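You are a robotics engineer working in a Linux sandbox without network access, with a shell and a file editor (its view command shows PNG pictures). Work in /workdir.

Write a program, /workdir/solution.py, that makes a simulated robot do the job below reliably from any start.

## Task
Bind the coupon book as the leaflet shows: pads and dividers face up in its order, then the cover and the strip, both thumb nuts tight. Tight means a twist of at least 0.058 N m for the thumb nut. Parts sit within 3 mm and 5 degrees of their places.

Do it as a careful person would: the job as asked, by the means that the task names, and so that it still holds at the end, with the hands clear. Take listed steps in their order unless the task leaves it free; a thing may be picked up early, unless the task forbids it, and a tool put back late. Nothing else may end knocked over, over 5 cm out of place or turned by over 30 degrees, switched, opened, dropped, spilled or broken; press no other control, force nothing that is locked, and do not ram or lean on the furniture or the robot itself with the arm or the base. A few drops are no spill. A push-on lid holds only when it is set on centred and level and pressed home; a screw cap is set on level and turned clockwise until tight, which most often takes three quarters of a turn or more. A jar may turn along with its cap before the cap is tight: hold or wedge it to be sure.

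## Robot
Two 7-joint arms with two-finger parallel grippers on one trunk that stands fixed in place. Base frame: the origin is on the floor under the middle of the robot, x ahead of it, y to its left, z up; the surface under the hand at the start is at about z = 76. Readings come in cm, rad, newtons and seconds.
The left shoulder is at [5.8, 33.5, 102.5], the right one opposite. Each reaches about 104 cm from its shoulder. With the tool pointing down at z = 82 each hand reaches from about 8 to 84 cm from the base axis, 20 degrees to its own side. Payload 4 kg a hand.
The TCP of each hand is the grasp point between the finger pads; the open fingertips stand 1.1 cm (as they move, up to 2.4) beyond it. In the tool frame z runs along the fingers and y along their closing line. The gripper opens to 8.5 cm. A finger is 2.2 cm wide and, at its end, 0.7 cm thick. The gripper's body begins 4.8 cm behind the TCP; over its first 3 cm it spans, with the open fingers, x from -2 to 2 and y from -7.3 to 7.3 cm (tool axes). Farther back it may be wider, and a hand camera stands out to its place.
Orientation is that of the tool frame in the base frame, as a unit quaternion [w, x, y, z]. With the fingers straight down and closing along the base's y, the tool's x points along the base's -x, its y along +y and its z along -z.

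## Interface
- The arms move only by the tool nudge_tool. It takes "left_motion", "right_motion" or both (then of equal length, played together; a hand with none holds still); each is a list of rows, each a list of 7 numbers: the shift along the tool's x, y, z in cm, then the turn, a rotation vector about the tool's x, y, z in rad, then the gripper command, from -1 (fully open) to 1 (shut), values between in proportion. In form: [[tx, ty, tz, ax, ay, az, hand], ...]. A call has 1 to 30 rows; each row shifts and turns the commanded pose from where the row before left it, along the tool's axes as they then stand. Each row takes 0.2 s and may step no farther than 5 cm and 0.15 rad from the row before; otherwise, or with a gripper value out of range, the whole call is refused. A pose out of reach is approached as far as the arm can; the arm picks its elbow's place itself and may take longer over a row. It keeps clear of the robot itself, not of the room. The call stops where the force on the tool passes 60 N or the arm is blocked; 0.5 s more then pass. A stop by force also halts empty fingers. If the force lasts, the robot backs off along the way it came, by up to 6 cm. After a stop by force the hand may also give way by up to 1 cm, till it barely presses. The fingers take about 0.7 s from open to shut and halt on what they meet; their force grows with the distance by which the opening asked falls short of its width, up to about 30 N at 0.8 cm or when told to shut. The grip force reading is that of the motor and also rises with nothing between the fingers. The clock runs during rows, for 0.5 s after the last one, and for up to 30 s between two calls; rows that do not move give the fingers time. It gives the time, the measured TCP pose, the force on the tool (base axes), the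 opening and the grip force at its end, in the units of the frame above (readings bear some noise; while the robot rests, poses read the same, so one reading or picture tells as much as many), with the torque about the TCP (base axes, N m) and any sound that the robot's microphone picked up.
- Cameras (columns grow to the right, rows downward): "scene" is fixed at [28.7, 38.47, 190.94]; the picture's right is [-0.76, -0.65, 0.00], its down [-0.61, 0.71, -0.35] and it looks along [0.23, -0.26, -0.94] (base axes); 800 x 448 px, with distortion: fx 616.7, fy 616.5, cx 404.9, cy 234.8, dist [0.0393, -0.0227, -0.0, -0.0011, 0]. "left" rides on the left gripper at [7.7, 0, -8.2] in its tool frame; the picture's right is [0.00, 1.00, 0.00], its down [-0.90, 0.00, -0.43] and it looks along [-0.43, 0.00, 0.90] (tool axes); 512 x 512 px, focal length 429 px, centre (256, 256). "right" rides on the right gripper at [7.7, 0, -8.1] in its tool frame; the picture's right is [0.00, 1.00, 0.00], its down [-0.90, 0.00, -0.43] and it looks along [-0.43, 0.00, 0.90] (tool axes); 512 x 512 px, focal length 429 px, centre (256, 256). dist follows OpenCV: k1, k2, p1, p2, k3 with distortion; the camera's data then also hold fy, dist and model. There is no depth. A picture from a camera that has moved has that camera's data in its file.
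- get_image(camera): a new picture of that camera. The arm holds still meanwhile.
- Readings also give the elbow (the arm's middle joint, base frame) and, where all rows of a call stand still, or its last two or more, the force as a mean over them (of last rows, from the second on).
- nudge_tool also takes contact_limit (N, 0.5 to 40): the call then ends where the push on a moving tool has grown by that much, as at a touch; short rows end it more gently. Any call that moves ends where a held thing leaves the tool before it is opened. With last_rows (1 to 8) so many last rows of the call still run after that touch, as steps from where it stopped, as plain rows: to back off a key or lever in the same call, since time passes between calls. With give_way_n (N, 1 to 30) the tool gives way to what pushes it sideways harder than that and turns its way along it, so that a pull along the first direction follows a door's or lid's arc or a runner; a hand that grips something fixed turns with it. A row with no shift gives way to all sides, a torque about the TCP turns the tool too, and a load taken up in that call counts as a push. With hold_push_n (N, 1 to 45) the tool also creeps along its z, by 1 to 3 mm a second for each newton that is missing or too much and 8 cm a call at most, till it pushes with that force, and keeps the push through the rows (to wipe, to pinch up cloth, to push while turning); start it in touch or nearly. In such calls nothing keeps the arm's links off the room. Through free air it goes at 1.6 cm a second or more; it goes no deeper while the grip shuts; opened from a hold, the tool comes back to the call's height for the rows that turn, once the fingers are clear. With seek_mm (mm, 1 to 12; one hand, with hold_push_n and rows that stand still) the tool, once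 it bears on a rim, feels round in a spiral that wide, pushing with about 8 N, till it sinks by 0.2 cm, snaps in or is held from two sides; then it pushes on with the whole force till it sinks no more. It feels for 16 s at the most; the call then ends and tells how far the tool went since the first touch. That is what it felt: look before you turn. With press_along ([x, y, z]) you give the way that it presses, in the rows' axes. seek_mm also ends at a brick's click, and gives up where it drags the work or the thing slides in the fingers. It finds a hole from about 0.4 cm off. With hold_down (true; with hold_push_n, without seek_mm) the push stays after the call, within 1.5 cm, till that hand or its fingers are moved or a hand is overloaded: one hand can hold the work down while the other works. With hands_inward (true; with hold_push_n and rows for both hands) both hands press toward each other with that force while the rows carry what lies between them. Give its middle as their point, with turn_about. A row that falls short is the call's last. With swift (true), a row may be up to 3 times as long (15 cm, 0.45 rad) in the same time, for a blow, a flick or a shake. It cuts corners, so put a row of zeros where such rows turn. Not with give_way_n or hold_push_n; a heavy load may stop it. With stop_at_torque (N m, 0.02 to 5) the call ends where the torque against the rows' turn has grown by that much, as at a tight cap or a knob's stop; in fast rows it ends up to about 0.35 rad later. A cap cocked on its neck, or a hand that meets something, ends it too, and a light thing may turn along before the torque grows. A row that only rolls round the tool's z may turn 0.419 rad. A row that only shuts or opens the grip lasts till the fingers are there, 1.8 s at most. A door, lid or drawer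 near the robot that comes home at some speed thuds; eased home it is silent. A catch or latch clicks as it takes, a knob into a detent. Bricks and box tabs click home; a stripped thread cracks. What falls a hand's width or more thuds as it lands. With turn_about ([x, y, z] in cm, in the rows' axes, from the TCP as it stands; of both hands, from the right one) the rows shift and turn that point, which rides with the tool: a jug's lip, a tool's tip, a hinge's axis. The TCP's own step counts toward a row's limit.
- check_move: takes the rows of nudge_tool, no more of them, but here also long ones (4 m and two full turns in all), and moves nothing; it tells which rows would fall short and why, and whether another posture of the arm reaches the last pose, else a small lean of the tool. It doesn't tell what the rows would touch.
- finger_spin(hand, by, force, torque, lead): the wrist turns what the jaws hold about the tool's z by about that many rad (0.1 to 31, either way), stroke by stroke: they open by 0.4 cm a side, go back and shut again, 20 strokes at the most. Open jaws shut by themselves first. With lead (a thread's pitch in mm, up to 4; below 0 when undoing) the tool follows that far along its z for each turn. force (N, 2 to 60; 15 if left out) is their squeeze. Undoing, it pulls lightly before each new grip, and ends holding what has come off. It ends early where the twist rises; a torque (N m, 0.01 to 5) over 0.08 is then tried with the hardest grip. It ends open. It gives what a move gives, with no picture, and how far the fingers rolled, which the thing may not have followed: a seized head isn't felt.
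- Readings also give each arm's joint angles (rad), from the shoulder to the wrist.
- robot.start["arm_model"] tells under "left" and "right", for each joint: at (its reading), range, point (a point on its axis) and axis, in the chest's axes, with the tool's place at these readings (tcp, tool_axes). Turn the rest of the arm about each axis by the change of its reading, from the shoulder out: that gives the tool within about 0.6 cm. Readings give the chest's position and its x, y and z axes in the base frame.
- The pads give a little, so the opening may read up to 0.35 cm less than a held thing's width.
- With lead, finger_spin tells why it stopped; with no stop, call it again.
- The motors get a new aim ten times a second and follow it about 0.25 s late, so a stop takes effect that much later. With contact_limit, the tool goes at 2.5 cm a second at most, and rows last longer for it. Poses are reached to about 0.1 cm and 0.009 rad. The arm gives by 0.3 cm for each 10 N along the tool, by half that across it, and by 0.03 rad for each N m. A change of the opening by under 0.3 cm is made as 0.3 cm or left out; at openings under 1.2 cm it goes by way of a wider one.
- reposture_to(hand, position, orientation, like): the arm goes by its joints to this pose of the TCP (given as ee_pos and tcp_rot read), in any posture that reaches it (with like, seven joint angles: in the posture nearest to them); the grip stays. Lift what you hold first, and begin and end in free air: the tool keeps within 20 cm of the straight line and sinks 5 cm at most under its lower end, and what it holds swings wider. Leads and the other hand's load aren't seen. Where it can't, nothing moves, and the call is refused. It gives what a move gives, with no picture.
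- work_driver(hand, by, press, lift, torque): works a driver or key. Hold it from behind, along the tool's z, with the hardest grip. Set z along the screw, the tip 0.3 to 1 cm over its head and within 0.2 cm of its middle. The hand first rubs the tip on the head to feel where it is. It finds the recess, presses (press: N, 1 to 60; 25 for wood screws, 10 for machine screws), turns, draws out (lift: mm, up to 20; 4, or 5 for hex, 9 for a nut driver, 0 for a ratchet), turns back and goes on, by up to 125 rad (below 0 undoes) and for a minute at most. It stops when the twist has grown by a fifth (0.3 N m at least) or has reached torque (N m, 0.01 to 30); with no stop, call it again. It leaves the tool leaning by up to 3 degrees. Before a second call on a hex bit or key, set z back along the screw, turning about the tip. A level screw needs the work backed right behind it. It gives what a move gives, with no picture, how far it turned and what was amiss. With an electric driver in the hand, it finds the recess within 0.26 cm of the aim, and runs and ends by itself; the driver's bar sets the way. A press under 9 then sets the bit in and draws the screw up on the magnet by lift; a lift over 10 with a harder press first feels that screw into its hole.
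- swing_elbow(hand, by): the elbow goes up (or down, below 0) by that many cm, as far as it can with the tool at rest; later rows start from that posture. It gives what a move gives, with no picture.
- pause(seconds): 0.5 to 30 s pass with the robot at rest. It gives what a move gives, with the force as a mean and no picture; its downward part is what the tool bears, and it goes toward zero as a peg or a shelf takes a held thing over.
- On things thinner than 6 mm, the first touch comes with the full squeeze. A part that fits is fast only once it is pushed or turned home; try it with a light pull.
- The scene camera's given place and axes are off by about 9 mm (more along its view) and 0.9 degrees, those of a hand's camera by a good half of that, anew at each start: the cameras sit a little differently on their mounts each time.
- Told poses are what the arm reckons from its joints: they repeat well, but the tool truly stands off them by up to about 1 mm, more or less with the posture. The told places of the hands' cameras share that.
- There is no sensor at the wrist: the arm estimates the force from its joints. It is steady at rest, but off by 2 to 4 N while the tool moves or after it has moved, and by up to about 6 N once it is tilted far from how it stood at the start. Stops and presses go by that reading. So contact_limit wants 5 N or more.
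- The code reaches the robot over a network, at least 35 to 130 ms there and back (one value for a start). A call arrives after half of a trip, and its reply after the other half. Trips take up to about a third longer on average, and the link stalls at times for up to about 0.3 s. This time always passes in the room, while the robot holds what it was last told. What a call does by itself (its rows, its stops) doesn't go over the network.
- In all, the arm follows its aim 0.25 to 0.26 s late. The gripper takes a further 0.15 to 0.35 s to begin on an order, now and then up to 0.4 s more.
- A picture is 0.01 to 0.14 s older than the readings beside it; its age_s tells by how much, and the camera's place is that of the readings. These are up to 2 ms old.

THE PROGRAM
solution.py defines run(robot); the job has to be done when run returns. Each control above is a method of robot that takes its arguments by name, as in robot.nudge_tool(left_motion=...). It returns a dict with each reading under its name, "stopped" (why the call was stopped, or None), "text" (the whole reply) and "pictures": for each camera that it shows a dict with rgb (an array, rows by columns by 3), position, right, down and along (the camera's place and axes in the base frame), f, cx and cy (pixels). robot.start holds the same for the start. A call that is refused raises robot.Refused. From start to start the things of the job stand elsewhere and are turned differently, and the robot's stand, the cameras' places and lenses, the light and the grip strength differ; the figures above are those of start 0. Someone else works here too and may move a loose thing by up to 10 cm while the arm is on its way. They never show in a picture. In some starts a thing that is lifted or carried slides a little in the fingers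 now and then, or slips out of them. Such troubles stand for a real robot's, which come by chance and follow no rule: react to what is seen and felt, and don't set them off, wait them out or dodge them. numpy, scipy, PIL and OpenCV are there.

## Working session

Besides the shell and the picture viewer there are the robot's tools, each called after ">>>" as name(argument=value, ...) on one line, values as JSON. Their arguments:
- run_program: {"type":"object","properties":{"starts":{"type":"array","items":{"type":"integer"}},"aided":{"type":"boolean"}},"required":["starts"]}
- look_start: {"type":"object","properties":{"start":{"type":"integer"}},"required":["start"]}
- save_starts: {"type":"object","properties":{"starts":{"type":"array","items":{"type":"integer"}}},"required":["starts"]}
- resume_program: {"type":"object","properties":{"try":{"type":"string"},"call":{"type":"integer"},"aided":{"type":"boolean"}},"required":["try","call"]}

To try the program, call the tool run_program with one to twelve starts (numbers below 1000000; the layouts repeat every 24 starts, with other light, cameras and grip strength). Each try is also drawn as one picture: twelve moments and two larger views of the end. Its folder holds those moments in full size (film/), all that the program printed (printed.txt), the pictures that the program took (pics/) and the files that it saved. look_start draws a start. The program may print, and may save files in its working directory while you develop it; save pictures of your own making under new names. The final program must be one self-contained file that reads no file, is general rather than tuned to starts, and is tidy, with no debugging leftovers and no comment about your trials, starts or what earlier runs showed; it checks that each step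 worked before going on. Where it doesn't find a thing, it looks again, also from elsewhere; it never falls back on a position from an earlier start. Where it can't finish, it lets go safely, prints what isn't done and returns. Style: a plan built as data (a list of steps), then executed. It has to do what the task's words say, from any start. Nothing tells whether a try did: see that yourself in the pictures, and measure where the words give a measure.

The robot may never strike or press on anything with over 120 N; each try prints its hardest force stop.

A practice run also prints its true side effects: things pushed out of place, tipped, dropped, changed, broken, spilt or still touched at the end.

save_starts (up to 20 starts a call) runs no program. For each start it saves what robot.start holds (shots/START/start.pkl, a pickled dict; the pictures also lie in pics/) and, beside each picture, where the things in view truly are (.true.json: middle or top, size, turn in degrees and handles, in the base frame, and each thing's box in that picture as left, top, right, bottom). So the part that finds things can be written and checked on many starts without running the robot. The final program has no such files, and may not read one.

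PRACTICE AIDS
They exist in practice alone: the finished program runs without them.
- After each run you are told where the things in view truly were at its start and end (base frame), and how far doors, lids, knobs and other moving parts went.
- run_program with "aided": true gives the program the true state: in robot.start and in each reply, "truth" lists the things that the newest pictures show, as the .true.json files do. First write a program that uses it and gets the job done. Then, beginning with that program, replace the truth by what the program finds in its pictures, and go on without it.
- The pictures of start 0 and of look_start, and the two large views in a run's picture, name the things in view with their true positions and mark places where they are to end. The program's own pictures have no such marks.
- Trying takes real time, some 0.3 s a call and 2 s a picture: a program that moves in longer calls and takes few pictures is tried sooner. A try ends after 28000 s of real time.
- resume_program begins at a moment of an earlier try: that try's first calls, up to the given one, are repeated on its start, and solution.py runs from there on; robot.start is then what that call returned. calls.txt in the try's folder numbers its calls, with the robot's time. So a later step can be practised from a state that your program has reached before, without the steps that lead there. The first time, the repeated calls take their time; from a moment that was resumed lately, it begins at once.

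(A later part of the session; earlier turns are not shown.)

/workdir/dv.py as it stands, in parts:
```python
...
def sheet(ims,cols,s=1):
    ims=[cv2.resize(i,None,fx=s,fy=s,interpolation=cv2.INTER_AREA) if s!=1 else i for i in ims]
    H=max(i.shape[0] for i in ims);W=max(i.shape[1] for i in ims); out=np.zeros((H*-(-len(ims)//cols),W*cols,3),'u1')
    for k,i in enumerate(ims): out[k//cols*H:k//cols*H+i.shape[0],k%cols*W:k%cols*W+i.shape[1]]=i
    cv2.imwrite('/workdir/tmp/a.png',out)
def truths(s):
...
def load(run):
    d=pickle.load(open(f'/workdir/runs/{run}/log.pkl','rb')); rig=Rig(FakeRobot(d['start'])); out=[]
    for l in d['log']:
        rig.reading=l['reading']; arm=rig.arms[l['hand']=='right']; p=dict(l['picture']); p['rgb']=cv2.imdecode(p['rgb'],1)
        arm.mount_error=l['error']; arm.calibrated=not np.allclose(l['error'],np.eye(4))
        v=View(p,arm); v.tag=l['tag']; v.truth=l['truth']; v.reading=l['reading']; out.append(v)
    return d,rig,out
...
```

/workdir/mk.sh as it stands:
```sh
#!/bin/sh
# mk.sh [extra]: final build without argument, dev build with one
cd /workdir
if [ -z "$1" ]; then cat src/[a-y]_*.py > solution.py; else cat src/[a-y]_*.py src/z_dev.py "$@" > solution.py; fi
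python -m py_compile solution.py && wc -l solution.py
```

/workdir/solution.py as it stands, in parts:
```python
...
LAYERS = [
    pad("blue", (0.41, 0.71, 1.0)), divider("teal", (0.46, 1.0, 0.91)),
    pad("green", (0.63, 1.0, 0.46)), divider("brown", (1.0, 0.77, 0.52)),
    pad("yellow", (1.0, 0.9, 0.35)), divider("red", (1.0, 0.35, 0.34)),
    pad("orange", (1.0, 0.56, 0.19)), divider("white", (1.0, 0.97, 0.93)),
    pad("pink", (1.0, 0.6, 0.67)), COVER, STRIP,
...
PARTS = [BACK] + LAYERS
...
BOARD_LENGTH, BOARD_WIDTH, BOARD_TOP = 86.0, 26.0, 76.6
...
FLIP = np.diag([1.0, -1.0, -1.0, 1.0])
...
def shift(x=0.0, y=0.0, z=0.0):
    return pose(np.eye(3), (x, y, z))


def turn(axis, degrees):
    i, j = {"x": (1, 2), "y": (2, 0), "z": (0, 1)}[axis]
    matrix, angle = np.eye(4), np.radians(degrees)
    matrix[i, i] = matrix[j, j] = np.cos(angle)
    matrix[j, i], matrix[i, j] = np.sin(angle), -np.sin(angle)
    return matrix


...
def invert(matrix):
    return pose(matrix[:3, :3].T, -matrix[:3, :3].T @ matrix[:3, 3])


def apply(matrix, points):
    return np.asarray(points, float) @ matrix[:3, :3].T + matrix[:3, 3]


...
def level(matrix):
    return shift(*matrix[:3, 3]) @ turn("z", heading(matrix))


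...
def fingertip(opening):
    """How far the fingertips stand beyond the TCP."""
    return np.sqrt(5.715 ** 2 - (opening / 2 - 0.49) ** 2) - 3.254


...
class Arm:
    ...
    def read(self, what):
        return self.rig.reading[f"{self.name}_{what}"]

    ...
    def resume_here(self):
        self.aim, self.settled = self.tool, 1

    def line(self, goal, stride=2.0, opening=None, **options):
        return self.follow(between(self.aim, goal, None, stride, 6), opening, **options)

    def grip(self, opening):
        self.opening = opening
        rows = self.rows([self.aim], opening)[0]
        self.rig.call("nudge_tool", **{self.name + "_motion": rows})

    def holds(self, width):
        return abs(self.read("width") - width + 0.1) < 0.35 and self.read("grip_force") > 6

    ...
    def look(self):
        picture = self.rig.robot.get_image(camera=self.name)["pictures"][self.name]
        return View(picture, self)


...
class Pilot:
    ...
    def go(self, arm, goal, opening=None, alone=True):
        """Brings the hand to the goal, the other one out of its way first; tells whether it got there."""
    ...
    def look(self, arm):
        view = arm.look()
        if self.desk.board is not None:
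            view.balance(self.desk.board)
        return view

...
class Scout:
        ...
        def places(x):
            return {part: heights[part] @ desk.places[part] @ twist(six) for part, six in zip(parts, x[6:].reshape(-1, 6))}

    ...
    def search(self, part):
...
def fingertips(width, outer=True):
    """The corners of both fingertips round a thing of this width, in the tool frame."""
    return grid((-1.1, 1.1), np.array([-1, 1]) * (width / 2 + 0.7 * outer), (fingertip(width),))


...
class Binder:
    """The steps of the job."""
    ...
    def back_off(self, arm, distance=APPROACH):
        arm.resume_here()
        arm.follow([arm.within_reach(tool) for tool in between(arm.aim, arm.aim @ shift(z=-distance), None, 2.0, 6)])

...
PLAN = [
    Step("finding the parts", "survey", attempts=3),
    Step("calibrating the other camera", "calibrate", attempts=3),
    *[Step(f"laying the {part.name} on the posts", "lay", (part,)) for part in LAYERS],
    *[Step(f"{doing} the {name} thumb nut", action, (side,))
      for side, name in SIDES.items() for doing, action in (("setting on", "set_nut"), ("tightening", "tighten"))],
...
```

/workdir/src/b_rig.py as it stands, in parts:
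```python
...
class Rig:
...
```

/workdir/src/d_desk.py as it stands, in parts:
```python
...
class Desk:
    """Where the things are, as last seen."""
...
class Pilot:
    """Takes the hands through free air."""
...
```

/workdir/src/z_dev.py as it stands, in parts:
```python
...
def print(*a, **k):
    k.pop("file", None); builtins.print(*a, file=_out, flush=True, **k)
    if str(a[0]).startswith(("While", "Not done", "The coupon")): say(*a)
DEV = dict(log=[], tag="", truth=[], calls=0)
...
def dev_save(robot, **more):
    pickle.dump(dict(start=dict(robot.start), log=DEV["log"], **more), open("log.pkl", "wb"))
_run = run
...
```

```bash
cd /workdir; cut -c1-250 runs/021_start0/dev.txt | sed -n '18,110p'; echo; sed -n '/teal/,$p' runs/021_start4/dev.txt | cut -c1-250 | head -22; echo;  sed -n '/teal/,$p' runs/021_start9/dev.txt | cut -c1-250 | head -16
```

```text
   [pic 12 calibrate t87.8]
   [pic 13 calibrate t91.8]
   [pic 14 calibrate t95.7]
   real 97 s
== laying the blue pad on the posts t 95.7
   grasp right x0.0 s180 t0 r0 o0.30
   [pic 15 pick t99.8]
   spot ('0.97 sight 1.00', array([ 0.04, -0.1 ,  0.04]), 'discord 0.03', ' vs truth [ 0.04 -0.11  0.05] yaw 0.1 tilt 0.3/0')
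   [pic 16 sight t107.8]
   in hand support 1.00 sight 0.83
      change [-0.05 -0.   -0.04] [-0.07 -0.5  -0.1 ]  vs truth [-0.04 -0.05  0.11] yaw -0.0 tilt 0.8/1
   book True support 0.97 sight 0.75 moved [0. 0.] -0.00  vs truth [ 0.   -0.05 -0.01] yaw 0.1 tilt 0.0/0
   [pic 17 sight t113.7]
   in hand support 0.98 sight 0.83
      change [-0.01  0.    0.01] [0.55 0.02 0.07]  vs truth [-0.04 -0.03  0.07] yaw 0.1 tilt 0.5/0
   [pic 18 inspect t119.0]
   seated True [ 0.01 -0.02  0.1 ] [-0.02  0.61 -0.05] support 1.00 sight 1.00  vs truth [ 0.02 -0.07  0.09] yaw 0.1 tilt 0.6/0
   book True support 0.96 sight 1.00 moved [ 0.05 -0.01] -0.06  vs truth [ 0.05 -0.06 -0.01] yaw 0.1 tilt 0.0/0
   real 56 s
== laying the teal divider on the posts t 119.0
   grasp left x0.0 s180 t0 r0 o0.30
   [pic 19 pick t129.2]
   spot ('0.97 sight 1.00', array([ 0.06,  0.02, -0.05]), 'discord 0.02', ' vs truth [-0.03 -0.   -0.05] yaw 0.0 tilt 0.2/0')
   [pic 20 sight t138.3]
   in hand support 0.93 sight 0.84
      change [-0.06  0.    0.06] [ 0.24 -0.28 -0.03]  vs truth [-0.    0.05  0.02] yaw 0.1 tilt 0.4/0
   book True support 0.96 sight 0.74 moved [-0.03  0.08] -0.10  vs truth [ 0.02  0.03 -0.01] yaw -0.0 tilt 0.0/0
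   [pic 21 sight t143.8]
   in hand support 0.92 sight 0.84
      change [0.01 0.   0.  ] [-0.03  0.14  0.01]  vs truth [ 0.01 -0.01 -0.01] yaw 0.1 tilt 0.2/0
   [pic 22 inspect t148.7]
   seated True [ 0.06 -0.03 -0.  ] [0.09 0.37 0.22] support 0.97 sight 1.00  vs truth [ 0.04  0.06 -0.02] yaw 0.2 tilt 0.4/0
   book True support 0.97 sight 1.00 moved [ 0.01 -0.01] 0.15  vs truth [ 0.02  0.02 -0.01] yaw 0.1 tilt 0.0/0
   real 77 s
== laying the green pad on the posts t 148.7
   grasp left x4.5 s-178 t-35 r6 o0.70
   [pic 23 pick t151.9]
   spot ('0.99 sight 1.00', array([-0.01,  0.01, -0.02]), 'discord 0.01', ' vs truth [-0.03  0.   -0.02] yaw -0.0 tilt 0.3/0')
   call nudge_tool left 20 [86.22 19.62 88.54] F [-0.6, 1.1, 0.3] w 4.48 0.1 q [ 0.4  1.2  0.2  0.6  0.3  1.  -1.3] t 159.0 stopped in row 4 (left hand): the held thing left the tool; the commanded pose is now the  []
While laying the green pad on the posts: the green pad has left the fingers.
   [pic 24 glances t161.9]
   [pic 25 glances t165.9]
   recognise green pad True (array([90.63, 22.  , 77.48]), ' vs truth [-0.02  0.02  0.08] yaw 0.2 tilt 1.5/0')
   grasp left x4.4 s-178 t-35 r6 o0.84
   [pic 26 pick t177.2]
   spot ('0.99 sight 1.00', array([ 0.01, -0.  , -0.07]), 'discord 0.01', ' vs truth [-0.01  0.02  0.  ] yaw 0.1 tilt 1.4/0')
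   [pic 27 sight t188.3]
   in hand support 1.00 sight 0.89
      change [ 0.02  0.13 -0.28] [ 3.14 -2.91 -0.77]  vs truth [-0.03  0.04  0.47] yaw 0.1 tilt 3.9/4
   book True support 0.99 sight 0.63 moved [0.01 0.  ] -0.21  vs truth [ 0.03  0.02 -0.01] yaw -0.1 tilt 0.0/0
   [pic 28 sight t194.0]
   in hand support 1.00 sight 0.89
      change [ 0.    0.   -0.01] [ 0.59 -0.07  0.01]  vs truth [-0.    0.04  0.01] yaw 0.1 tilt 0.7/1
   [pic 29 inspect t198.9]
   seated True [-0.07 -0.07  0.01] [ 0.1  -0.14 -0.27] support 0.97 sight 1.00  vs truth [-0.03 -0.05 -0.05] yaw -0.4 tilt 0.2/0
   book True support 0.95 sight 1.00 moved [-0.02 -0.05] 0.01  vs truth [ 0.01 -0.03 -0.  ] yaw -0.1 tilt 0.0/0
   real 168 s
== laying the brown divider on the posts t 198.9
   grasp left x0.0 s180 t0 r7 o0.70
   [pic 30 pick t204.4]
   spot ('0.96 sight 1.00', array([-0.01,  0.02, -0.04]), 'discord 0.07', ' vs truth [-0.03  0.09 -0.04] yaw 0.0 tilt 0.1/0')
While laying the brown divider on the posts: the fingers missed the brown divider.
   [pic 31 glances t222.1]
   [pic 32 glances t225.7]
   recognise brown divider True (array([ 43.06, -26.89,  77.44]), ' vs truth [ 0.06 -0.04  0.04] yaw 0.0 tilt 0.2/0')
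   grasp left x-0.2 s178 t35 r6 o0.75
   [pic 33 pick t247.0]
   spot ('0.87 sight 1.00', array([ 0.1 ,  0.05, -0.04]), 'discord 0.21', ' vs truth [ 0.15  0.01 -0.01] yaw -0.2 tilt 0.5/0')
While laying the brown divider on the posts: the fingers missed the brown divider.
   [pic 34 glances t266.2]
   [pic 35 glances t269.8]
   recognise brown divider True (array([ 44.49, -27.31,  77.5 ]), ' vs truth [ 0.02 -0.02  0.1 ] yaw -0.4 tilt 0.6/0')
   grasp left x-4.5 s-1 t24 r6 o0.79
   [pic 36 pick t295.0]
   spot ('0.97 sight 1.00', array([ 0.  ,  0.06, -0.07]), 'discord 0.09', ' vs truth [0.03 0.04 0.03] yaw -0.4 tilt 0.5/0')
While laying the brown divider on the posts: the fingers missed the brown divider.
   [pic 37 glances t316.6]
   [pic 38 glances t320.2]
   recognise brown divider True (array([ 44.42, -27.58,  77.54]), ' vs truth [0.   0.02 0.14] yaw 0.5 tilt 0.7/0')
While laying the brown divider on the posts: neither hand can get at the brown divider.
   [pic 39 glances t335.7]
   [pic 40 glances t339.3]
   recognise brown divider True (array([ 44.42, -27.58,  77.55]), ' vs truth [0.   0.02 0.15] yaw 0.5 tilt 0.9/0')
While laying the brown divider on the posts: neither hand can get at the brown divider.
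   [pic 41 glances t355.3]
   [pic 42 glances t358.9]
   recognise brown divider True (array([ 44.4 , -27.56,  77.52]), ' vs truth [ 0.01 -0.    0.12] yaw 0.5 tilt 0.7/0')
While laying the brown divider on the posts: neither hand can get at the brown divider.
   [pic 43 glances t374.8]
   [pic 44 glances t378.3]
   recognise brown divider True (array([ 44.41, -27.57,  77.48]), ' vs truth [0.01 0.01 0.08] yaw 0.5 tilt 0.5/0')
While laying the brown divider on the posts: neither hand can get at the brown divider.
   real 525 s

== laying the teal divider on the posts t 117.5
   grasp right x4.5 s180 t-35 r0 o0.53
   [pic 19 pick t121.5]
   spot ('0.97 sight 1.00', array([-0.  , -0.04, -0.  ]), 'discord 0.02', ' vs truth [ 0.01  0.01 -0.  ] yaw 0.1 tilt 0.1/0')
   [pic 20 sight t128.9]
   in hand support 0.95 sight 0.74
      change [-0.05  0.04 -0.01] [ 1.26 -0.11 -0.56]  vs truth [-0.    0.01  0.07] yaw -0.4 tilt 0.9/0
   book True support 0.98 sight 0.54 moved [0.02 0.02] -0.11  vs truth [-0.02  0.01  0.  ] yaw -0.0 tilt 0.0/0
   [pic 21 sight t134.5]
   in hand support 0.93 sight 0.74
      change [-0.01  0.01  0.01] [-0.79 -0.09  0.02]  vs truth [ 0.   -0.02  0.12] yaw 0.2 tilt 1.1/2
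   call nudge_tool right 8 [ 60.02 -10.02  80.12] F [2.0, -0.8, 2.6] w 4.48 0.2 q [ 0.3  0.7  0.   1.9 -1.7  0.4  2.2] t 136.5 stopped in row 8 (right hand): the held thing left the tool; the commanded pose is now the []
While laying the teal divider on the posts: the teal divider has left the fingers.
   [pic 22 glances t143.3]
   [pic 23 glances t146.9]
   recognise teal divider True (array([64.  , -5.95, 77.51]), ' vs truth [-0.   -0.04  0.01] yaw 0.1 tilt 0.4/0')
   seated True [-0.02 -0.05  0.  ] [0.23 0.31 0.13] support 0.37 sight 1.00  vs truth [-0.   -0.04  0.01] yaw 0.1 tilt 0.4/0
   real 92 s
== laying the green pad on the posts t 146.9
   grasp right x4.7 s-177 t-45 r5 o0.69
   [pic 24 pick t156.0]
   spot ('1.00 sight 1.00', array([ 0.02, -0.08,  0.03]), 'discord 0.01', ' vs truth [ 0.01 -0.06  0.02] yaw 0.0 tilt 0.2/0')

== laying the teal divider on the posts t 124.9
   grasp left x0.0 s180 t0 r0 o0.30
   [pic 19 pick t131.3]
   spot ('0.97 sight 1.00', array([ 0.04,  0.  , -0.04]), 'discord 0.03', ' vs truth [ 0.03  0.03 -0.05] yaw -0.0 tilt 0.2/0')
   call nudge_tool left 7 [40.38 37.21 84.56] F [2.0, 1.3, -0.7] w 4.49 0.2 q [ 0.2  0.4  0.4  2.1 -0.3  0.6 -1.1] t 138.5 stopped in row 6 (left hand): the held thing left the tool; the commanded pose is now the  []
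While laying the teal divider on the posts: the teal divider has left the fingers.
   [pic 20 glances t143.6]
   [pic 21 glances t147.1]
   recognise teal divider True (array([39.82, 41.05, 77.12]), ' vs truth [-0.05  0.04  0.52] yaw -0.2 tilt 12.2/11')
While laying the teal divider on the posts: neither hand can get at the teal divider.
   [pic 22 glances t165.3]
   [pic 23 glances t168.8]
   recognise teal divider True (array([39.84, 41.03, 77.12]), ' vs truth [-0.02  0.06  0.52] yaw -0.2 tilt 12.2/11')
While laying the teal divider on the posts: neither hand can get at the teal divider.
   [pic 24 glances t185.6]
   [pic 25 glances t189.1]
```

```bash
cd /workdir; cat > pv.py <<'E'
import pickle,sys,cv2,numpy as np
# pv.py cols scale run:idx,idx ...
c=int(sys.argv[1]); s=float(sys.argv[2]); ims=[]
for a in sys.argv[3:]:
    r,ix=a.split(':'); log=pickle.load(open(f'/workdir/runs/{r}/log.pkl','rb'))['log']
    for i in map(int,ix.split(',')):
        im=cv2.resize(cv2.imdecode(log[i]['picture']['rgb'],1)[:,:,::-1],None,fx=s,fy=s,interpolation=cv2.INTER_AREA if s<1 else cv2.INTER_CUBIC); cv2.putText(im,f"{r[4:]} {i} {log[i]['tag'].split(':')[-1]}",(3,14),0,.5,(0,255,0),1); ims.append(im)
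while len(ims)%c: ims.append(ims[0]*0)
cv2.imwrite('/workdir/tmp/a.png',np.vstack([np.hstack(ims[i:i+c]) for i in range(0,len(ims),c)]))
E
python pv.py 4 0.75 021_start9:20,21 021_start0:23,24,30,31 021_start4:21,22; sed -n 1,6p runs/021_start9/calls.txt; grep -c . runs/021_start9/calls.txt; grep -E " (13[0-9]|14[0-9])\.[0-9] s" runs/021_start9/calls.txt; grep real runs/021_start*/dev.txt | cut -d: -f2 | tr -d '\n'
```

```text
1 12.1 s check_move
2 18.0 s nudge_tool
3 18.1 s check_move
4 22.0 s nudge_tool
5 22.1 s get_image
6 22.1 s check_move
119
71 131.3 s nudge_tool
72 131.3 s get_image
73 132.6 s nudge_tool
74 134.5 s nudge_tool
75 135.9 s nudge_tool
76 136.9 s nudge_tool
77 136.9 s check_move
78 138.5 s nudge_tool
79 139.7 s nudge_tool
80 140.7 s nudge_tool
81 142.0 s nudge_tool
82 142.1 s check_move
83 143.6 s nudge_tool
84 143.7 s get_image
85 143.8 s check_move
86 147.1 s nudge_tool
87 147.2 s get_image
   real 155 s   real 97 s   real 56 s   real 77 s   real 168 s   real 525 s   real 161 s   real 94 s   real 56 s   real 92 s   real 95 s   real 439 s   real 152 s   real 81 s   real 78 s   real 362 s
```

View /workdir/tmp/a.png

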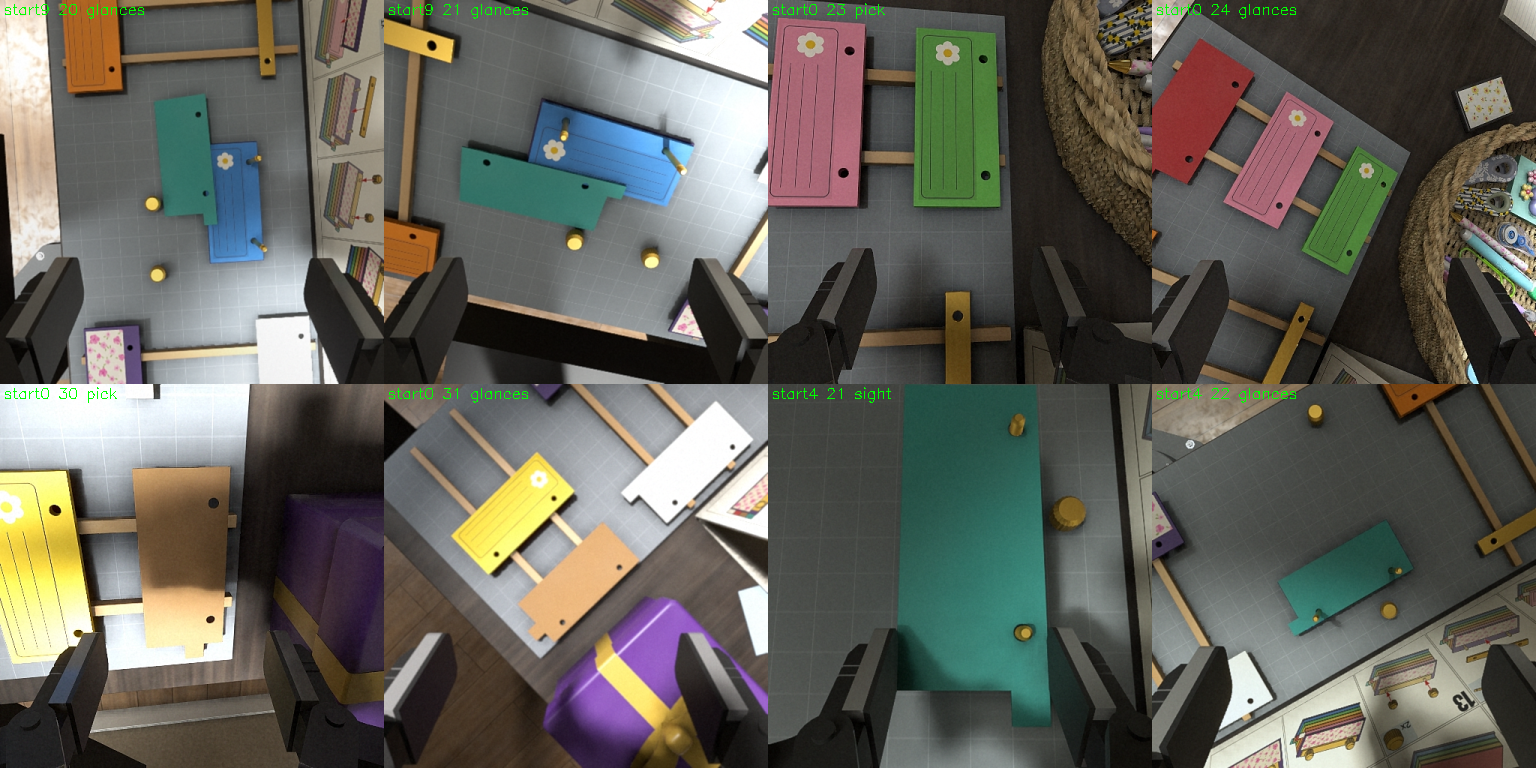

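```bash
cd /workdir; stat -c '%y %n' runs/021_start*/log.pkl runs/021_start*/pics/000_scene.png solution.py | cut -c12-19,36-; uptime
cat > mkres.py <<'E'
# mkres.py run pic first_step last_step [extra.py]: builds a solution that goes on from the moment of a logged picture
import pickle,sys,base64,zlib,subprocess
run,pic,a,b=sys.argv[1],int(sys.argv[2]),int(sys.argv[3]),int(sys.argv[4])
d=pickle.load(open(f'/workdir/runs/{run}/log.pkl','rb')); l=d['log'][pic]; st=d['start']
start={k:v for k,v in st.items() if k not in('text','truth','pictures')}; start['pictures']={h:{k:(list(v) if hasattr(v,'__len__') else v) for k,v in st['pictures'][h].items() if k!='rgb'} for h in('left','right')}
blob=base64.b64encode(zlib.compress(pickle.dumps((start,l['state'],l['reading'])))).decode()
t=l['reading']['time_s']; calls=[c.split() for c in open(f'/workdir/runs/{run}/calls.txt')]
n=[c[0] for c in calls if c[-1]=='get_image' and float(c[1])>=t-.01][0]
open('/workdir/tmp/x_res.py','w').write(f'''
import base64, zlib
START, STATE, READING = pickle.loads(zlib.decompress(base64.b64decode("{blob}"))); STATE = pickle.loads(STATE)
PLAN[:] = PLAN[{a}:{b}]
_init = Binder.__init__
def init(self, robot):
    class First: start = START
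    _init(self, First); self.rig.robot = robot; self.rig.reading = robot.pause(seconds=0.5); d = self.desk; P = {{p.name: p for p in PARTS}}
    DEV["start"] = START; DEV["binder"] = self
    for arm, e in zip(self.rig.arms, STATE["errors"]): arm.mount_error, arm.calibrated, arm.opening = e, True, arm.read("width"); arm.resume_here()
    d.board, d.rails, d.nuts, d.nuts_on = STATE["board"], STATE["rails"], STATE["nuts"], STATE["nuts_on"]
    d.stacked = LAYERS[:max(STATE["stacked"], min({a} - 2, 11))]; d.astray = {{P[n] for n in STATE["astray"]}} - set(d.stacked)
    d.places = {{P[n]: v for n, v in STATE["places"].items() if P[n] not in d.stacked}}
Binder.__init__ = init
''')
subprocess.run(['/workdir/mk.sh','tmp/x_res.py']+sys.argv[5:]); print('resume',run,'call',n)
E
sed -i 's/start=dict(robot.start)/start=DEV.get("start") or dict(robot.start)/' src/z_dev.py
cat > tmp/x_pinch.py <<'E'
def run(robot):
    B = Binder(robot); desk, arm, part = B.desk, B.rig.arms[0], LAYERS[1]; DEV["verbose"] = True
    def where():
        v = B.pilot.look(arm); t = [t for t in DEV["truth"] if "teal" in t["name"]]; print("   TRUTH", t and (t[0]["centre"], t[0]["yaw"], t[0]["tilt"], t[0]["foot_top_z"])); return v
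    def attempt(press, flat, offset=0, roll=0):
        print("ATTEMPT", press, flat, offset, roll)
        P = desk.places[part]; base = level(P @ shift(offset)); base[2, 3] = BOARD_TOP
        tool = base @ turn("x", roll) @ turn("z", 180) @ FLIP @ shift(z=-fingertip(5.4))
        tool = shift(z=BOARD_TOP - apply(tool, fingertips(5.4))[:, 2].min()) @ tool
        B.pilot.go(arm, tool @ shift(z=-8), 6.4); v = where()
        arm.line(tool @ shift(z=-1.5)); arm.line(tool @ shift(z=-0.2), 0.3)
        arm.line(shift(z=-press) @ tool, 0.1); arm.grip(0 if flat else 4.5)
        ok = arm.holds(5.4); arm.line(shift(z=2.5) @ tool, 0.5); ok = ok and arm.holds(5.4); where(); print("   held", ok)
        if ok:
            arm.line(desk.book @ shift(-8.5, -11.5, 3) @ invert(base) @ tool @ shift(), 2); arm.line(shift(z=-2.7) @ arm.aim, 0.5)
        arm.grip(6.6); B.back_off(arm); B.scout.search(part)
    B.scout.search(part)
    for args in ((0.0, False, -2.5), (0.1, False), (0.0, False), (-0.05, False), (0.2, True)):
        try: attempt(*args)
        except Trouble as e: print("TROUBLE", e)
    dev_save(robot)
E
python mkres.py 021_start9 21 3 4 tmp/x_pinch.py
```

```text
14:10:17 runs/021_start0/log.pkl
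14:07:59 runs/021_start4/log.pkl
14:03:34 runs/021_start9/log.pkl
00:00:00 runs/021_start0/pics/000_scene.png
00:00:00 runs/021_start4/pics/000_scene.png
00:00:00 runs/021_start9/pics/000_scene.png
13:50:06 solution.py
 14:17:50 up 15:56,  0 users,  load average: 0.00, 0.06, 0.23
1758 solution.py
resume 021_start9 call 87
```

>>> resume_program(try="021_start9", call=87, aided=true)

```text
start 9: the program ran to its end; ended at 277 s after 92 calls; force stops 0; side effects: none; picture: runs/022_start9/film.png
truly, at the start (base frame, cm): blue coupon pad middle [40.0, 18.0, 77.7], turned -90.0 degrees; teal tab divider middle [40.0, 53.4, 77.5], turned -90.0 degrees; green coupon pad middle [48.7, 70.5, 77.7], turned -90.0 degrees; brown tab divider middle [48.7, 0.9, 77.5], turned -90.0 degrees; yellow coupon pad middle [40.0, 1.5, 77.7], turned -90.0 degrees; red tab divider middle [31.3, 69.9, 77.5], turned -90.0 degrees; orange coupon pad middle [31.3, 54.0, 77.7], turned -90.0 degrees; white tab divider middle [48.7, 17.4, 77.5], turned -90.0 degrees; pink coupon pad middle [40.0, 70.5, 77.7], turned -90.0 degrees; floral front cover middle [31.3, 18.0, 77.5], turned -90.0 degrees; binding strip middle [48.7, 54.0, 77.5], turned -90.0 degrees; thumb nut middle [36.3, 36.4, 77.2], turned 120.0 degrees; thumb nut middle [36.3, 29.2, 77.2], turned 47.0 degrees; box lid middle [62.0, -1.0, 85.7], turned -90.0 degrees; gift box middle [62.0, -1.0, 80.8], turned -90.0 degrees; blue card offcut middle [66.0, 13.0, 76.0], turned -28.0 degrees
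truly, at the end (base frame, cm): blue coupon pad middle [40.2, 35.7, 77.2], turned -88.0 degrees; teal tab divider middle [35.6, 39.6, 77.3], turned -82.0 degrees; green coupon pad middle [48.7, 70.5, 77.7], turned -90.0 degrees; brown tab divider middle [48.7, 0.9, 77.5], turned -90.0 degrees; yellow coupon pad middle [40.0, 1.5, 77.7], turned -90.0 degrees; red tab divider middle [31.3, 69.9, 77.5], turned -90.0 degrees; orange coupon pad middle [31.3, 54.0, 77.7], turned -90.0 degrees; white tab divider middle [48.7, 17.4, 77.5], turned -90.0 degrees; pink coupon pad middle [40.0, 70.5, 77.7], turned -90.0 degrees; floral front cover middle [31.3, 18.0, 77.5], turned -90.0 degrees; binding strip middle [48.7, 54.0, 77.5], turned -90.0 degrees; thumb nut middle [32.6, 35.6, 77.2], turned 107.0 degrees; thumb nut middle [36.3, 29.2, 77.2], turned 47.0 degrees; back cover middle [40.2, 35.7, 79.3], turned -89.0 degrees; grey work board middle [39.5, 36.0, 76.7], turned -90.0 degrees; book leaflet middle [62.6, 35.9, 89.3], turned -90.0 degrees
truly, parts that move: top right drawer cabinet drawer slides from 0 (shut) to 315 (open) mm: 0 at the start, 0 to 0 on the way, 0 at the end
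```

```bash
cd /workdir; grep -E -v "pic|^   call nudge_tool left ([3-9]|[12][0-9]) " runs/022_start9/dev.txt | cut -c1-170 | head -70
```

```text
   recognise teal divider True (array([39.83, 41.04, 77.13]), ' vs truth [-0.04  0.06  0.53] yaw -0.3 tilt 12.1/11')
ATTEMPT 0.0 False -2.5 0
   TRUTH ([39.8, 40.4, 77.2], -88.0, 11, [76.6, 77.8])
   call nudge_tool left 2 [39.78 43.48 78.57] F [0.6, -0.9, -0.1] w 6.44 0.1 q [ 0.   0.6  0.4  2.2 -0.5  0.5 -0.8] t 168.1 None []
   call nudge_tool left 1 [39.86 43.53 78.92] F [3.1, -1.7, 6.6] w 4.73 2.0 q [ 0.   0.6  0.4  2.2 -0.5  0.5 -0.8] t 170.2 None []
   TRUTH ([39.3, 40.3, 77.2], -86.0, 11, [76.6, 77.8])
   held False
   call nudge_tool left 1 [39.71 43.43 79.95] F [2.3, 0.2, -1.2] w 6.65 0.1 q [ 0.   0.5  0.5  2.2 -0.5  0.5 -0.8] t 172.2 None []
   recognise teal divider True (array([39.3 , 40.94, 77.14]), ' vs truth [-0.03  0.05  0.54] yaw 0.2 tilt 12.6/11')
ATTEMPT 0.1 False 0 0
   TRUTH ([39.3, 40.3, 77.2], -86.0, 11, [76.6, 77.8])
   fell short left (np.float64(0.6218654561631518), np.float64(1.224019179392517)) [ 0.2  0.6  0.6  2.2 -0.7  0.5 -0.7]
   call nudge_tool left 1 [39.82 41.11 79.43] F [1.5, 0.8, 3.1] w 4.56 0.2 q [ 0.2  0.6  0.6  2.2 -0.6  0.5 -0.8] t 193.8 stopped in row 1 (left hand): the held thing lef
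   TRUTH ([38.7, 40.2, 77.3], -84.0, 10, [76.6, 77.9])
   held False
   call nudge_tool left 1 [39.47 41.02 81.44] F [2.2, -0.3, -0.1] w 6.6 0.0 q [ 0.2  0.5  0.6  2.2 -0.6  0.6 -0.8] t 196.6 None []
   recognise teal divider True (array([38.7 , 40.83, 77.19]), ' vs truth [-0.03  0.07  0.59] yaw 0.1 tilt 11.5/10')
ATTEMPT 0.0 False 0 0
   TRUTH ([38.7, 40.2, 77.3], -84.0, 10, [76.6, 77.9])
   call nudge_tool left 1 [39.03 40.93 79.27] F [4.3, 0.3, 17.4] w 4.76 5.2 q [ 0.2  0.6  0.7  2.2 -0.7  0.6 -0.7] t 218.8 None []
   TRUTH ([38.0, 40.1, 77.4], -84.0, 14, [76.6, 78.2])
   held False
   call nudge_tool left 1 [38.65 40.83 81.  ] F [1.9, 0.0, -1.6] w 6.56 0.2 q [ 0.3  0.6  0.7  2.2 -0.7  0.6 -0.7] t 222.3 None []
   recognise teal divider True (array([37.93, 40.69, 77.31]), ' vs truth [ 0.01 -0.01  0.71] yaw 0.1 tilt 15.2/14')
ATTEMPT -0.05 False 0 0
   TRUTH ([38.0, 40.1, 77.4], -84.0, 14, [76.6, 78.2])
   call nudge_tool left 1 [38.47 40.74 79.52] F [4.3, 0.1, 20.3] w 4.67 5.3 q [ 0.3  0.6  0.8  2.3 -0.8  0.6 -0.6] t 243.6 None []
   TRUTH ([37.6, 40.0, 77.5], -82.0, 13, [76.6, 78.3])
   held False
   call nudge_tool left 1 [37.94 40.68 81.03] F [1.3, 0.0, -0.9] w 6.65 0.0 q [ 0.4  0.6  0.8  2.2 -0.7  0.6 -0.7] t 246.3 None []
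   recognise teal divider True (array([37.54, 40.6 , 77.34]), ' vs truth [-0.    0.02  0.74] yaw -0.5 tilt 13.8/13')
ATTEMPT 0.2 True 0 0
   TRUTH ([37.6, 40.0, 77.5], -82.0, 13, [76.6, 78.3])
   fell short left (np.float64(0.6782537543912979), np.float64(1.2188574360067768)) [ 0.4  0.6  0.8  2.3 -0.9  0.6 -0.5]
   call nudge_tool left 1 [38.55 40.87 79.82] F [14.0, 2.0, 32.2] w 2.72 36.9 q [ 0.4  0.6  0.9  2.2 -0.9  0.6 -0.6] t 267.2 None []
   TRUTH ([35.6, 39.6, 77.3], -82.0, 10, [76.6, 77.9])
   held False
   call nudge_tool left 1 [37.32 40.46 80.47] F [0.9, 0.3, 0.2] w 6.6 0.0 q [ 0.4  0.6  0.9  2.2 -0.8  0.7 -0.6] t 270.4 None []
   recognise teal divider True (array([35.5 , 40.23, 77.17]), ' vs truth [-0.03 -0.01  0.57] yaw 0.2 tilt 11.4/10')
```

```bash
cd /workdir; cat > tmp/x_pinch.py <<'E'
def run(robot):
    rig = Rig(robot); desk = Desk(); pilot = Pilot(rig, desk); arm = rig.arms[0]
    O = shift(48.72, 58.99, 76.6) @ turn("z", -90)
    def rep(tag): print(tag, arm.read("ee_pos"), "F", arm.read("wrist_force"), "w", arm.read("width"), arm.read("grip_force"), rig.reading["stopped"])
    def truth():
        arm.look(); t = [t for t in DEV["truth"] if "teal" in t["name"]][0]; print("   TRUTH", t["centre"], t["yaw"], t["tilt"], t["foot_top_z"])
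        return shift(*t["centre"][:2], 76.6) @ turn("z", t["yaw"]) @ shift(-0.6)
    def hold(h, tilt=0, roll=0):
        T = turn("x", roll) @ turn("z", 180) @ FLIP @ turn("y", tilt) @ shift(z=-fingertip(5.4))
        return shift(z=h - apply(T, fingertips(5.4))[:, 2].min()) @ T
    P = O @ shift(0, -8.7); pilot.go(arm, P @ hold(8), 6.4, alone=False); arm.line(P @ hold(0.5)); arm.grip(4.5); arm.line(P @ hold(3)); 
    Q = O @ shift(19, -16); arm.line(Q @ hold(3)); arm.line(Q @ hold(0.1)); arm.grip(6.0); arm.line(Q @ hold(3)); P = truth()
    for h, tilt, opening, shut in ((0.08, 0, 6.0, 4.5), (0.03, 0, 6.0, 4.5), (-0.03, 0, 6.0, 4.5), (-0.1, 0, 6.0, 4.5), (-0.2, 0, 6.0, 4.5), (-0.1, 0, 6.0, 0), (-0.05, 30, 6.0, 4.5), (-0.05, -15, 6.0, 4.5)):
        print("ATTEMPT", h, tilt, opening, shut)
        arm.line(P @ hold(1.5, tilt), opening=opening); arm.line(P @ hold(h, tilt), 0.3); rep(" down"); arm.grip(shut); rep(" shut")
        arm.line(P @ hold(3, tilt), 0.5); rep(" up"); ok = arm.holds(5.4); truth()
        if ok: arm.line(Q @ hold(3, tilt)); arm.line(Q @ hold(0.1, tilt), 0.5); arm.grip(6.0); arm.line(Q @ hold(3, tilt))
        else: arm.grip(6.0)
        P = truth()
    dev_save(robot)
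E
./mk.sh tmp/x_pinch.py
```

```text
1743 solution.py
```

>>> run_program(starts=[14], aided=true)

```text
start 14: the program ran to its end; ended at 76 s after 69 calls; force stops 0; side effects: none; picture: runs/023_start14/film.png
truly, at the start (base frame, cm): blue coupon pad middle [40.0, 23.0, 77.7], turned -90.0 degrees; teal tab divider middle [40.0, 58.4, 77.5], turned -90.0 degrees; green coupon pad middle [48.7, 75.5, 77.7], turned -90.0 degrees; brown tab divider middle [48.7, 5.9, 77.5], turned -90.0 degrees; yellow coupon pad middle [40.0, 6.5, 77.7], turned -90.0 degrees; red tab divider middle [31.3, 74.9, 77.5], turned -90.0 degrees; orange coupon pad middle [31.3, 59.0, 77.7], turned -90.0 degrees; white tab divider middle [48.7, 22.4, 77.5], turned -90.0 degrees; pink coupon pad middle [40.0, 75.5, 77.7], turned -90.0 degrees; floral front cover middle [31.3, 23.0, 77.5], turned -90.0 degrees; binding strip middle [48.7, 59.0, 77.5], turned -90.0 degrees; thumb nut middle [34.7, 40.9, 77.2], turned 139.0 degrees; thumb nut middle [46.1, 50.9, 77.2], turned 54.0 degrees; book leaflet middle [62.6, 40.9, 89.3], turned -90.0 degrees; back cover middle [44.5, 41.0, 79.3], turned -90.0 degrees; box lid middle [62.0, 4.0, 85.7], turned -90.0 degrees
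truly, at the end (base frame, cm): blue coupon pad middle [40.0, 23.0, 77.7], turned -90.0 degrees; teal tab divider middle [33.2, 39.5, 77.5], turned -90.0 degrees; green coupon pad middle [48.7, 75.5, 77.7], turned -90.0 degrees; brown tab divider middle [48.7, 5.9, 77.5], turned -90.0 degrees; yellow coupon pad middle [40.0, 6.5, 77.7], turned -90.0 degrees; red tab divider middle [31.3, 74.9, 77.5], turned -90.0 degrees; orange coupon pad middle [31.3, 59.0, 77.7], turned -90.0 degrees; white tab divider middle [48.7, 22.4, 77.5], turned -90.0 degrees; pink coupon pad middle [40.0, 75.5, 77.7], turned -90.0 degrees; floral front cover middle [31.3, 23.0, 77.5], turned -90.0 degrees; binding strip middle [48.7, 59.0, 77.5], turned -90.0 degrees; thumb nut middle [31.4, 41.0, 77.2], turned 147.0 degrees; thumb nut middle [46.1, 50.9, 77.2], turned 54.0 degrees; grey work board middle [39.5, 41.0, 76.7], turned -90.0 degrees; back cover middle [44.5, 41.0, 79.3], turned -90.0 degrees; book leaflet middle [62.6, 40.9, 89.3], turned -90.0 degrees
```

```bash
cd /workdir; grep -E -v "pic" runs/023_start14/dev.txt | cut -c1-150 | head -70
```

```text
   fell short left (np.float64(0.7737181093695779), np.float64(1.1366193843815167)) [-0.1  0.4  0.2  2.4 -0.3  0.3 -1. ]
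   fell short left (np.float64(0.6907373556721369), np.float64(1.0377990498801355)) [-0.   0.4  0.3  2.4 -0.3  0.4 -1. ]
   TRUTH [32.9, 39.5, 77.5] -90.0 18 [76.6, 78.4]
ATTEMPT 0.08 0 6.0 4.5
 down [32.9, 40.11, 78.63] F [-0.7, 0.4, -0.1] w 5.97 0.1 None
 shut [32.78, 40.1, 78.82] F [-2.6, -0.6, 5.0] w 4.56 2.2 None
 up [32.91, 40.13, 81.62] F [-0.6, 0.1, -1.2] w 4.47 0.0 None
   TRUTH [32.5, 39.4, 77.5] -91.0 19 [76.6, 78.5]
   TRUTH [32.5, 39.4, 77.5] -91.0 19 [76.6, 78.5]
ATTEMPT 0.03 0 6.0 4.5
 down [32.47, 40.03, 78.62] F [-1.1, 0.2, 0.1] w 5.97 0.1 None
   call nudge_tool left 1 [32.61 39.94 79.09] F [-0.2, -1.0, 6.8] w 4.41 8.3 q [-0.1  0.5  0.2  2.4 -0.3  0.3 -0.9] t 25.4 stopped in row 1 (left hand
 shut [32.61, 39.94, 79.09] F [-0.2, -1.0, 6.8] w 4.41 8.3 stopped in row 1 (left hand): the held thing left the tool; the commanded pose is now the m
   call nudge_tool left 6 [32.44 39.93 80.32] F [-0.2, -0.3, -0.6] w 4.11 0.0 q [-0.1  0.4  0.3  2.4 -0.3  0.4 -1. ] t 26.4 stopped in row 4 (left han
 up [32.44, 39.93, 80.32] F [-0.2, -0.3, -0.6] w 4.11 0.0 stopped in row 4 (left hand): the held thing left the tool; the commanded pose is now the me
   TRUTH [31.8, 39.5, 77.5] -91.0 18 [76.6, 78.4]
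   TRUTH [31.8, 39.5, 77.5] -91.0 18 [76.6, 78.4]
ATTEMPT -0.03 0 6.0 4.5
 down [31.85, 40.07, 78.59] F [-1.2, 0.4, 0.2] w 6.03 0.0 None
 shut [31.98, 40.05, 78.96] F [0.5, -1.9, 9.4] w 4.59 11.9 None
   call nudge_tool left 7 [31.86 40.12 79.7 ] F [-1.2, 0.5, -0.5] w 5.49 0.0 q [-0.1  0.4  0.2  2.4 -0.3  0.3 -0.9] t 32.3 stopped in row 3 (left hand
 up [31.86, 40.12, 79.7] F [-1.2, 0.5, -0.5] w 5.49 0.0 stopped in row 3 (left hand): the held thing left the tool; the commanded pose is now the meas
   TRUTH [31.4, 39.5, 77.5] -92.0 18 [76.6, 78.5]
   TRUTH [31.4, 39.5, 77.5] -92.0 18 [76.6, 78.5]
ATTEMPT -0.1 0 6.0 4.5
 down [31.44, 40.16, 78.53] F [-2.5, 0.7, -0.5] w 6.03 0.1 None
 shut [31.53, 40.09, 79.02] F [-1.4, -0.8, 14.4] w 4.53 17.0 None
   call nudge_tool left 7 [31.47 40.02 79.73] F [-0.2, -0.4, -0.2] w 4.83 0.0 q [-0.1  0.4  0.2  2.4 -0.3  0.3 -0.9] t 38.5 stopped in row 3 (left han
 up [31.47, 40.02, 79.73] F [-0.2, -0.4, -0.2] w 4.83 0.0 stopped in row 3 (left hand): the held thing left the tool; the commanded pose is now the me
   TRUTH [31.2, 39.5, 77.5] -92.0 19 [76.6, 78.5]
   TRUTH [31.1, 39.5, 77.5] -92.0 19 [76.6, 78.5]
ATTEMPT -0.2 0 6.0 4.5
 down [31.12, 40.12, 78.52] F [-2.2, -1.2, 1.6] w 6.03 0.2 None
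 shut [31.34, 40.1, 78.95] F [1.9, -0.9, 13.6] w 4.65 17.5 None
   call nudge_tool left 7 [31.07 40.06 79.87] F [-1.1, 0.6, -1.4] w 3.96 0.1 q [-0.1  0.4  0.2  2.4 -0.3  0.3 -0.9] t 44.9 stopped in row 4 (left hand
 up [31.07, 40.06, 79.87] F [-1.1, 0.6, -1.4] w 3.96 0.1 stopped in row 4 (left hand): the held thing left the tool; the commanded pose is now the mea
   TRUTH [30.2, 39.5, 77.5] -91.0 18 [76.6, 78.4]
   TRUTH [30.2, 39.5, 77.5] -91.0 18 [76.6, 78.4]
ATTEMPT -0.1 0 6.0 0
 down [30.19, 40.13, 78.53] F [-1.0, 0.0, -0.1] w 6.0 0.3 None
 shut [30.44, 40.12, 79.21] F [2.3, -2.6, 22.9] w 4.17 25.7 None
 up [30.18, 40.12, 82.01] F [-1.6, 0.1, 12.2] w 0.72 8.9 None
   TRUTH [29.7, 39.6, 79.2] -91.0 73 [76.6, 81.8]
   TRUTH [30.8, 39.5, 77.8] -87.0 10 [76.4, 79.1]
ATTEMPT -0.05 30 6.0 4.5
 down [30.79, 39.13, 78.82] F [-1.1, 1.0, 4.2] w 6.09 0.0 None
 shut [30.73, 39.06, 78.97] F [-1.7, -1.4, 7.4] w 5.4 23.8 None
 up [30.8, 39.08, 81.8] F [1.0, 0.3, -1.5] w 5.4 24.0 None
   TRUTH [30.7, 39.5, 80.6] -87.0 10 [79.3, 81.8]
   TRUTH [32.7, 39.5, 77.6] -89.0 20 [76.6, 78.6]
ATTEMPT -0.05 -15 6.0 4.5
 down [32.67, 40.6, 78.73] F [-0.9, 0.5, -0.1] w 6.0 0.5 None
 shut [32.5, 40.63, 79.31] F [-8.2, -0.4, 17.8] w 4.29 19.1 None
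   call nudge_tool left 7 [32.64 40.62 80.07] F [-1.6, -0.4, -1.2] w 4.53 0.4 q [-0.5  0.5  0.1  2.3 -0.5  0.5 -0.6] t 74.7 stopped in row 4 (left han
 up [32.64, 40.62, 80.07] F [-1.6, -0.4, -1.2] w 4.53 0.4 stopped in row 4 (left hand): the held thing left the tool; the commanded pose is now the me
   TRUTH [33.2, 39.5, 77.5] -90.0 18 [76.6, 78.4]
   TRUTH [33.2, 39.5, 77.5] -90.0 18 [76.6, 78.4]
```

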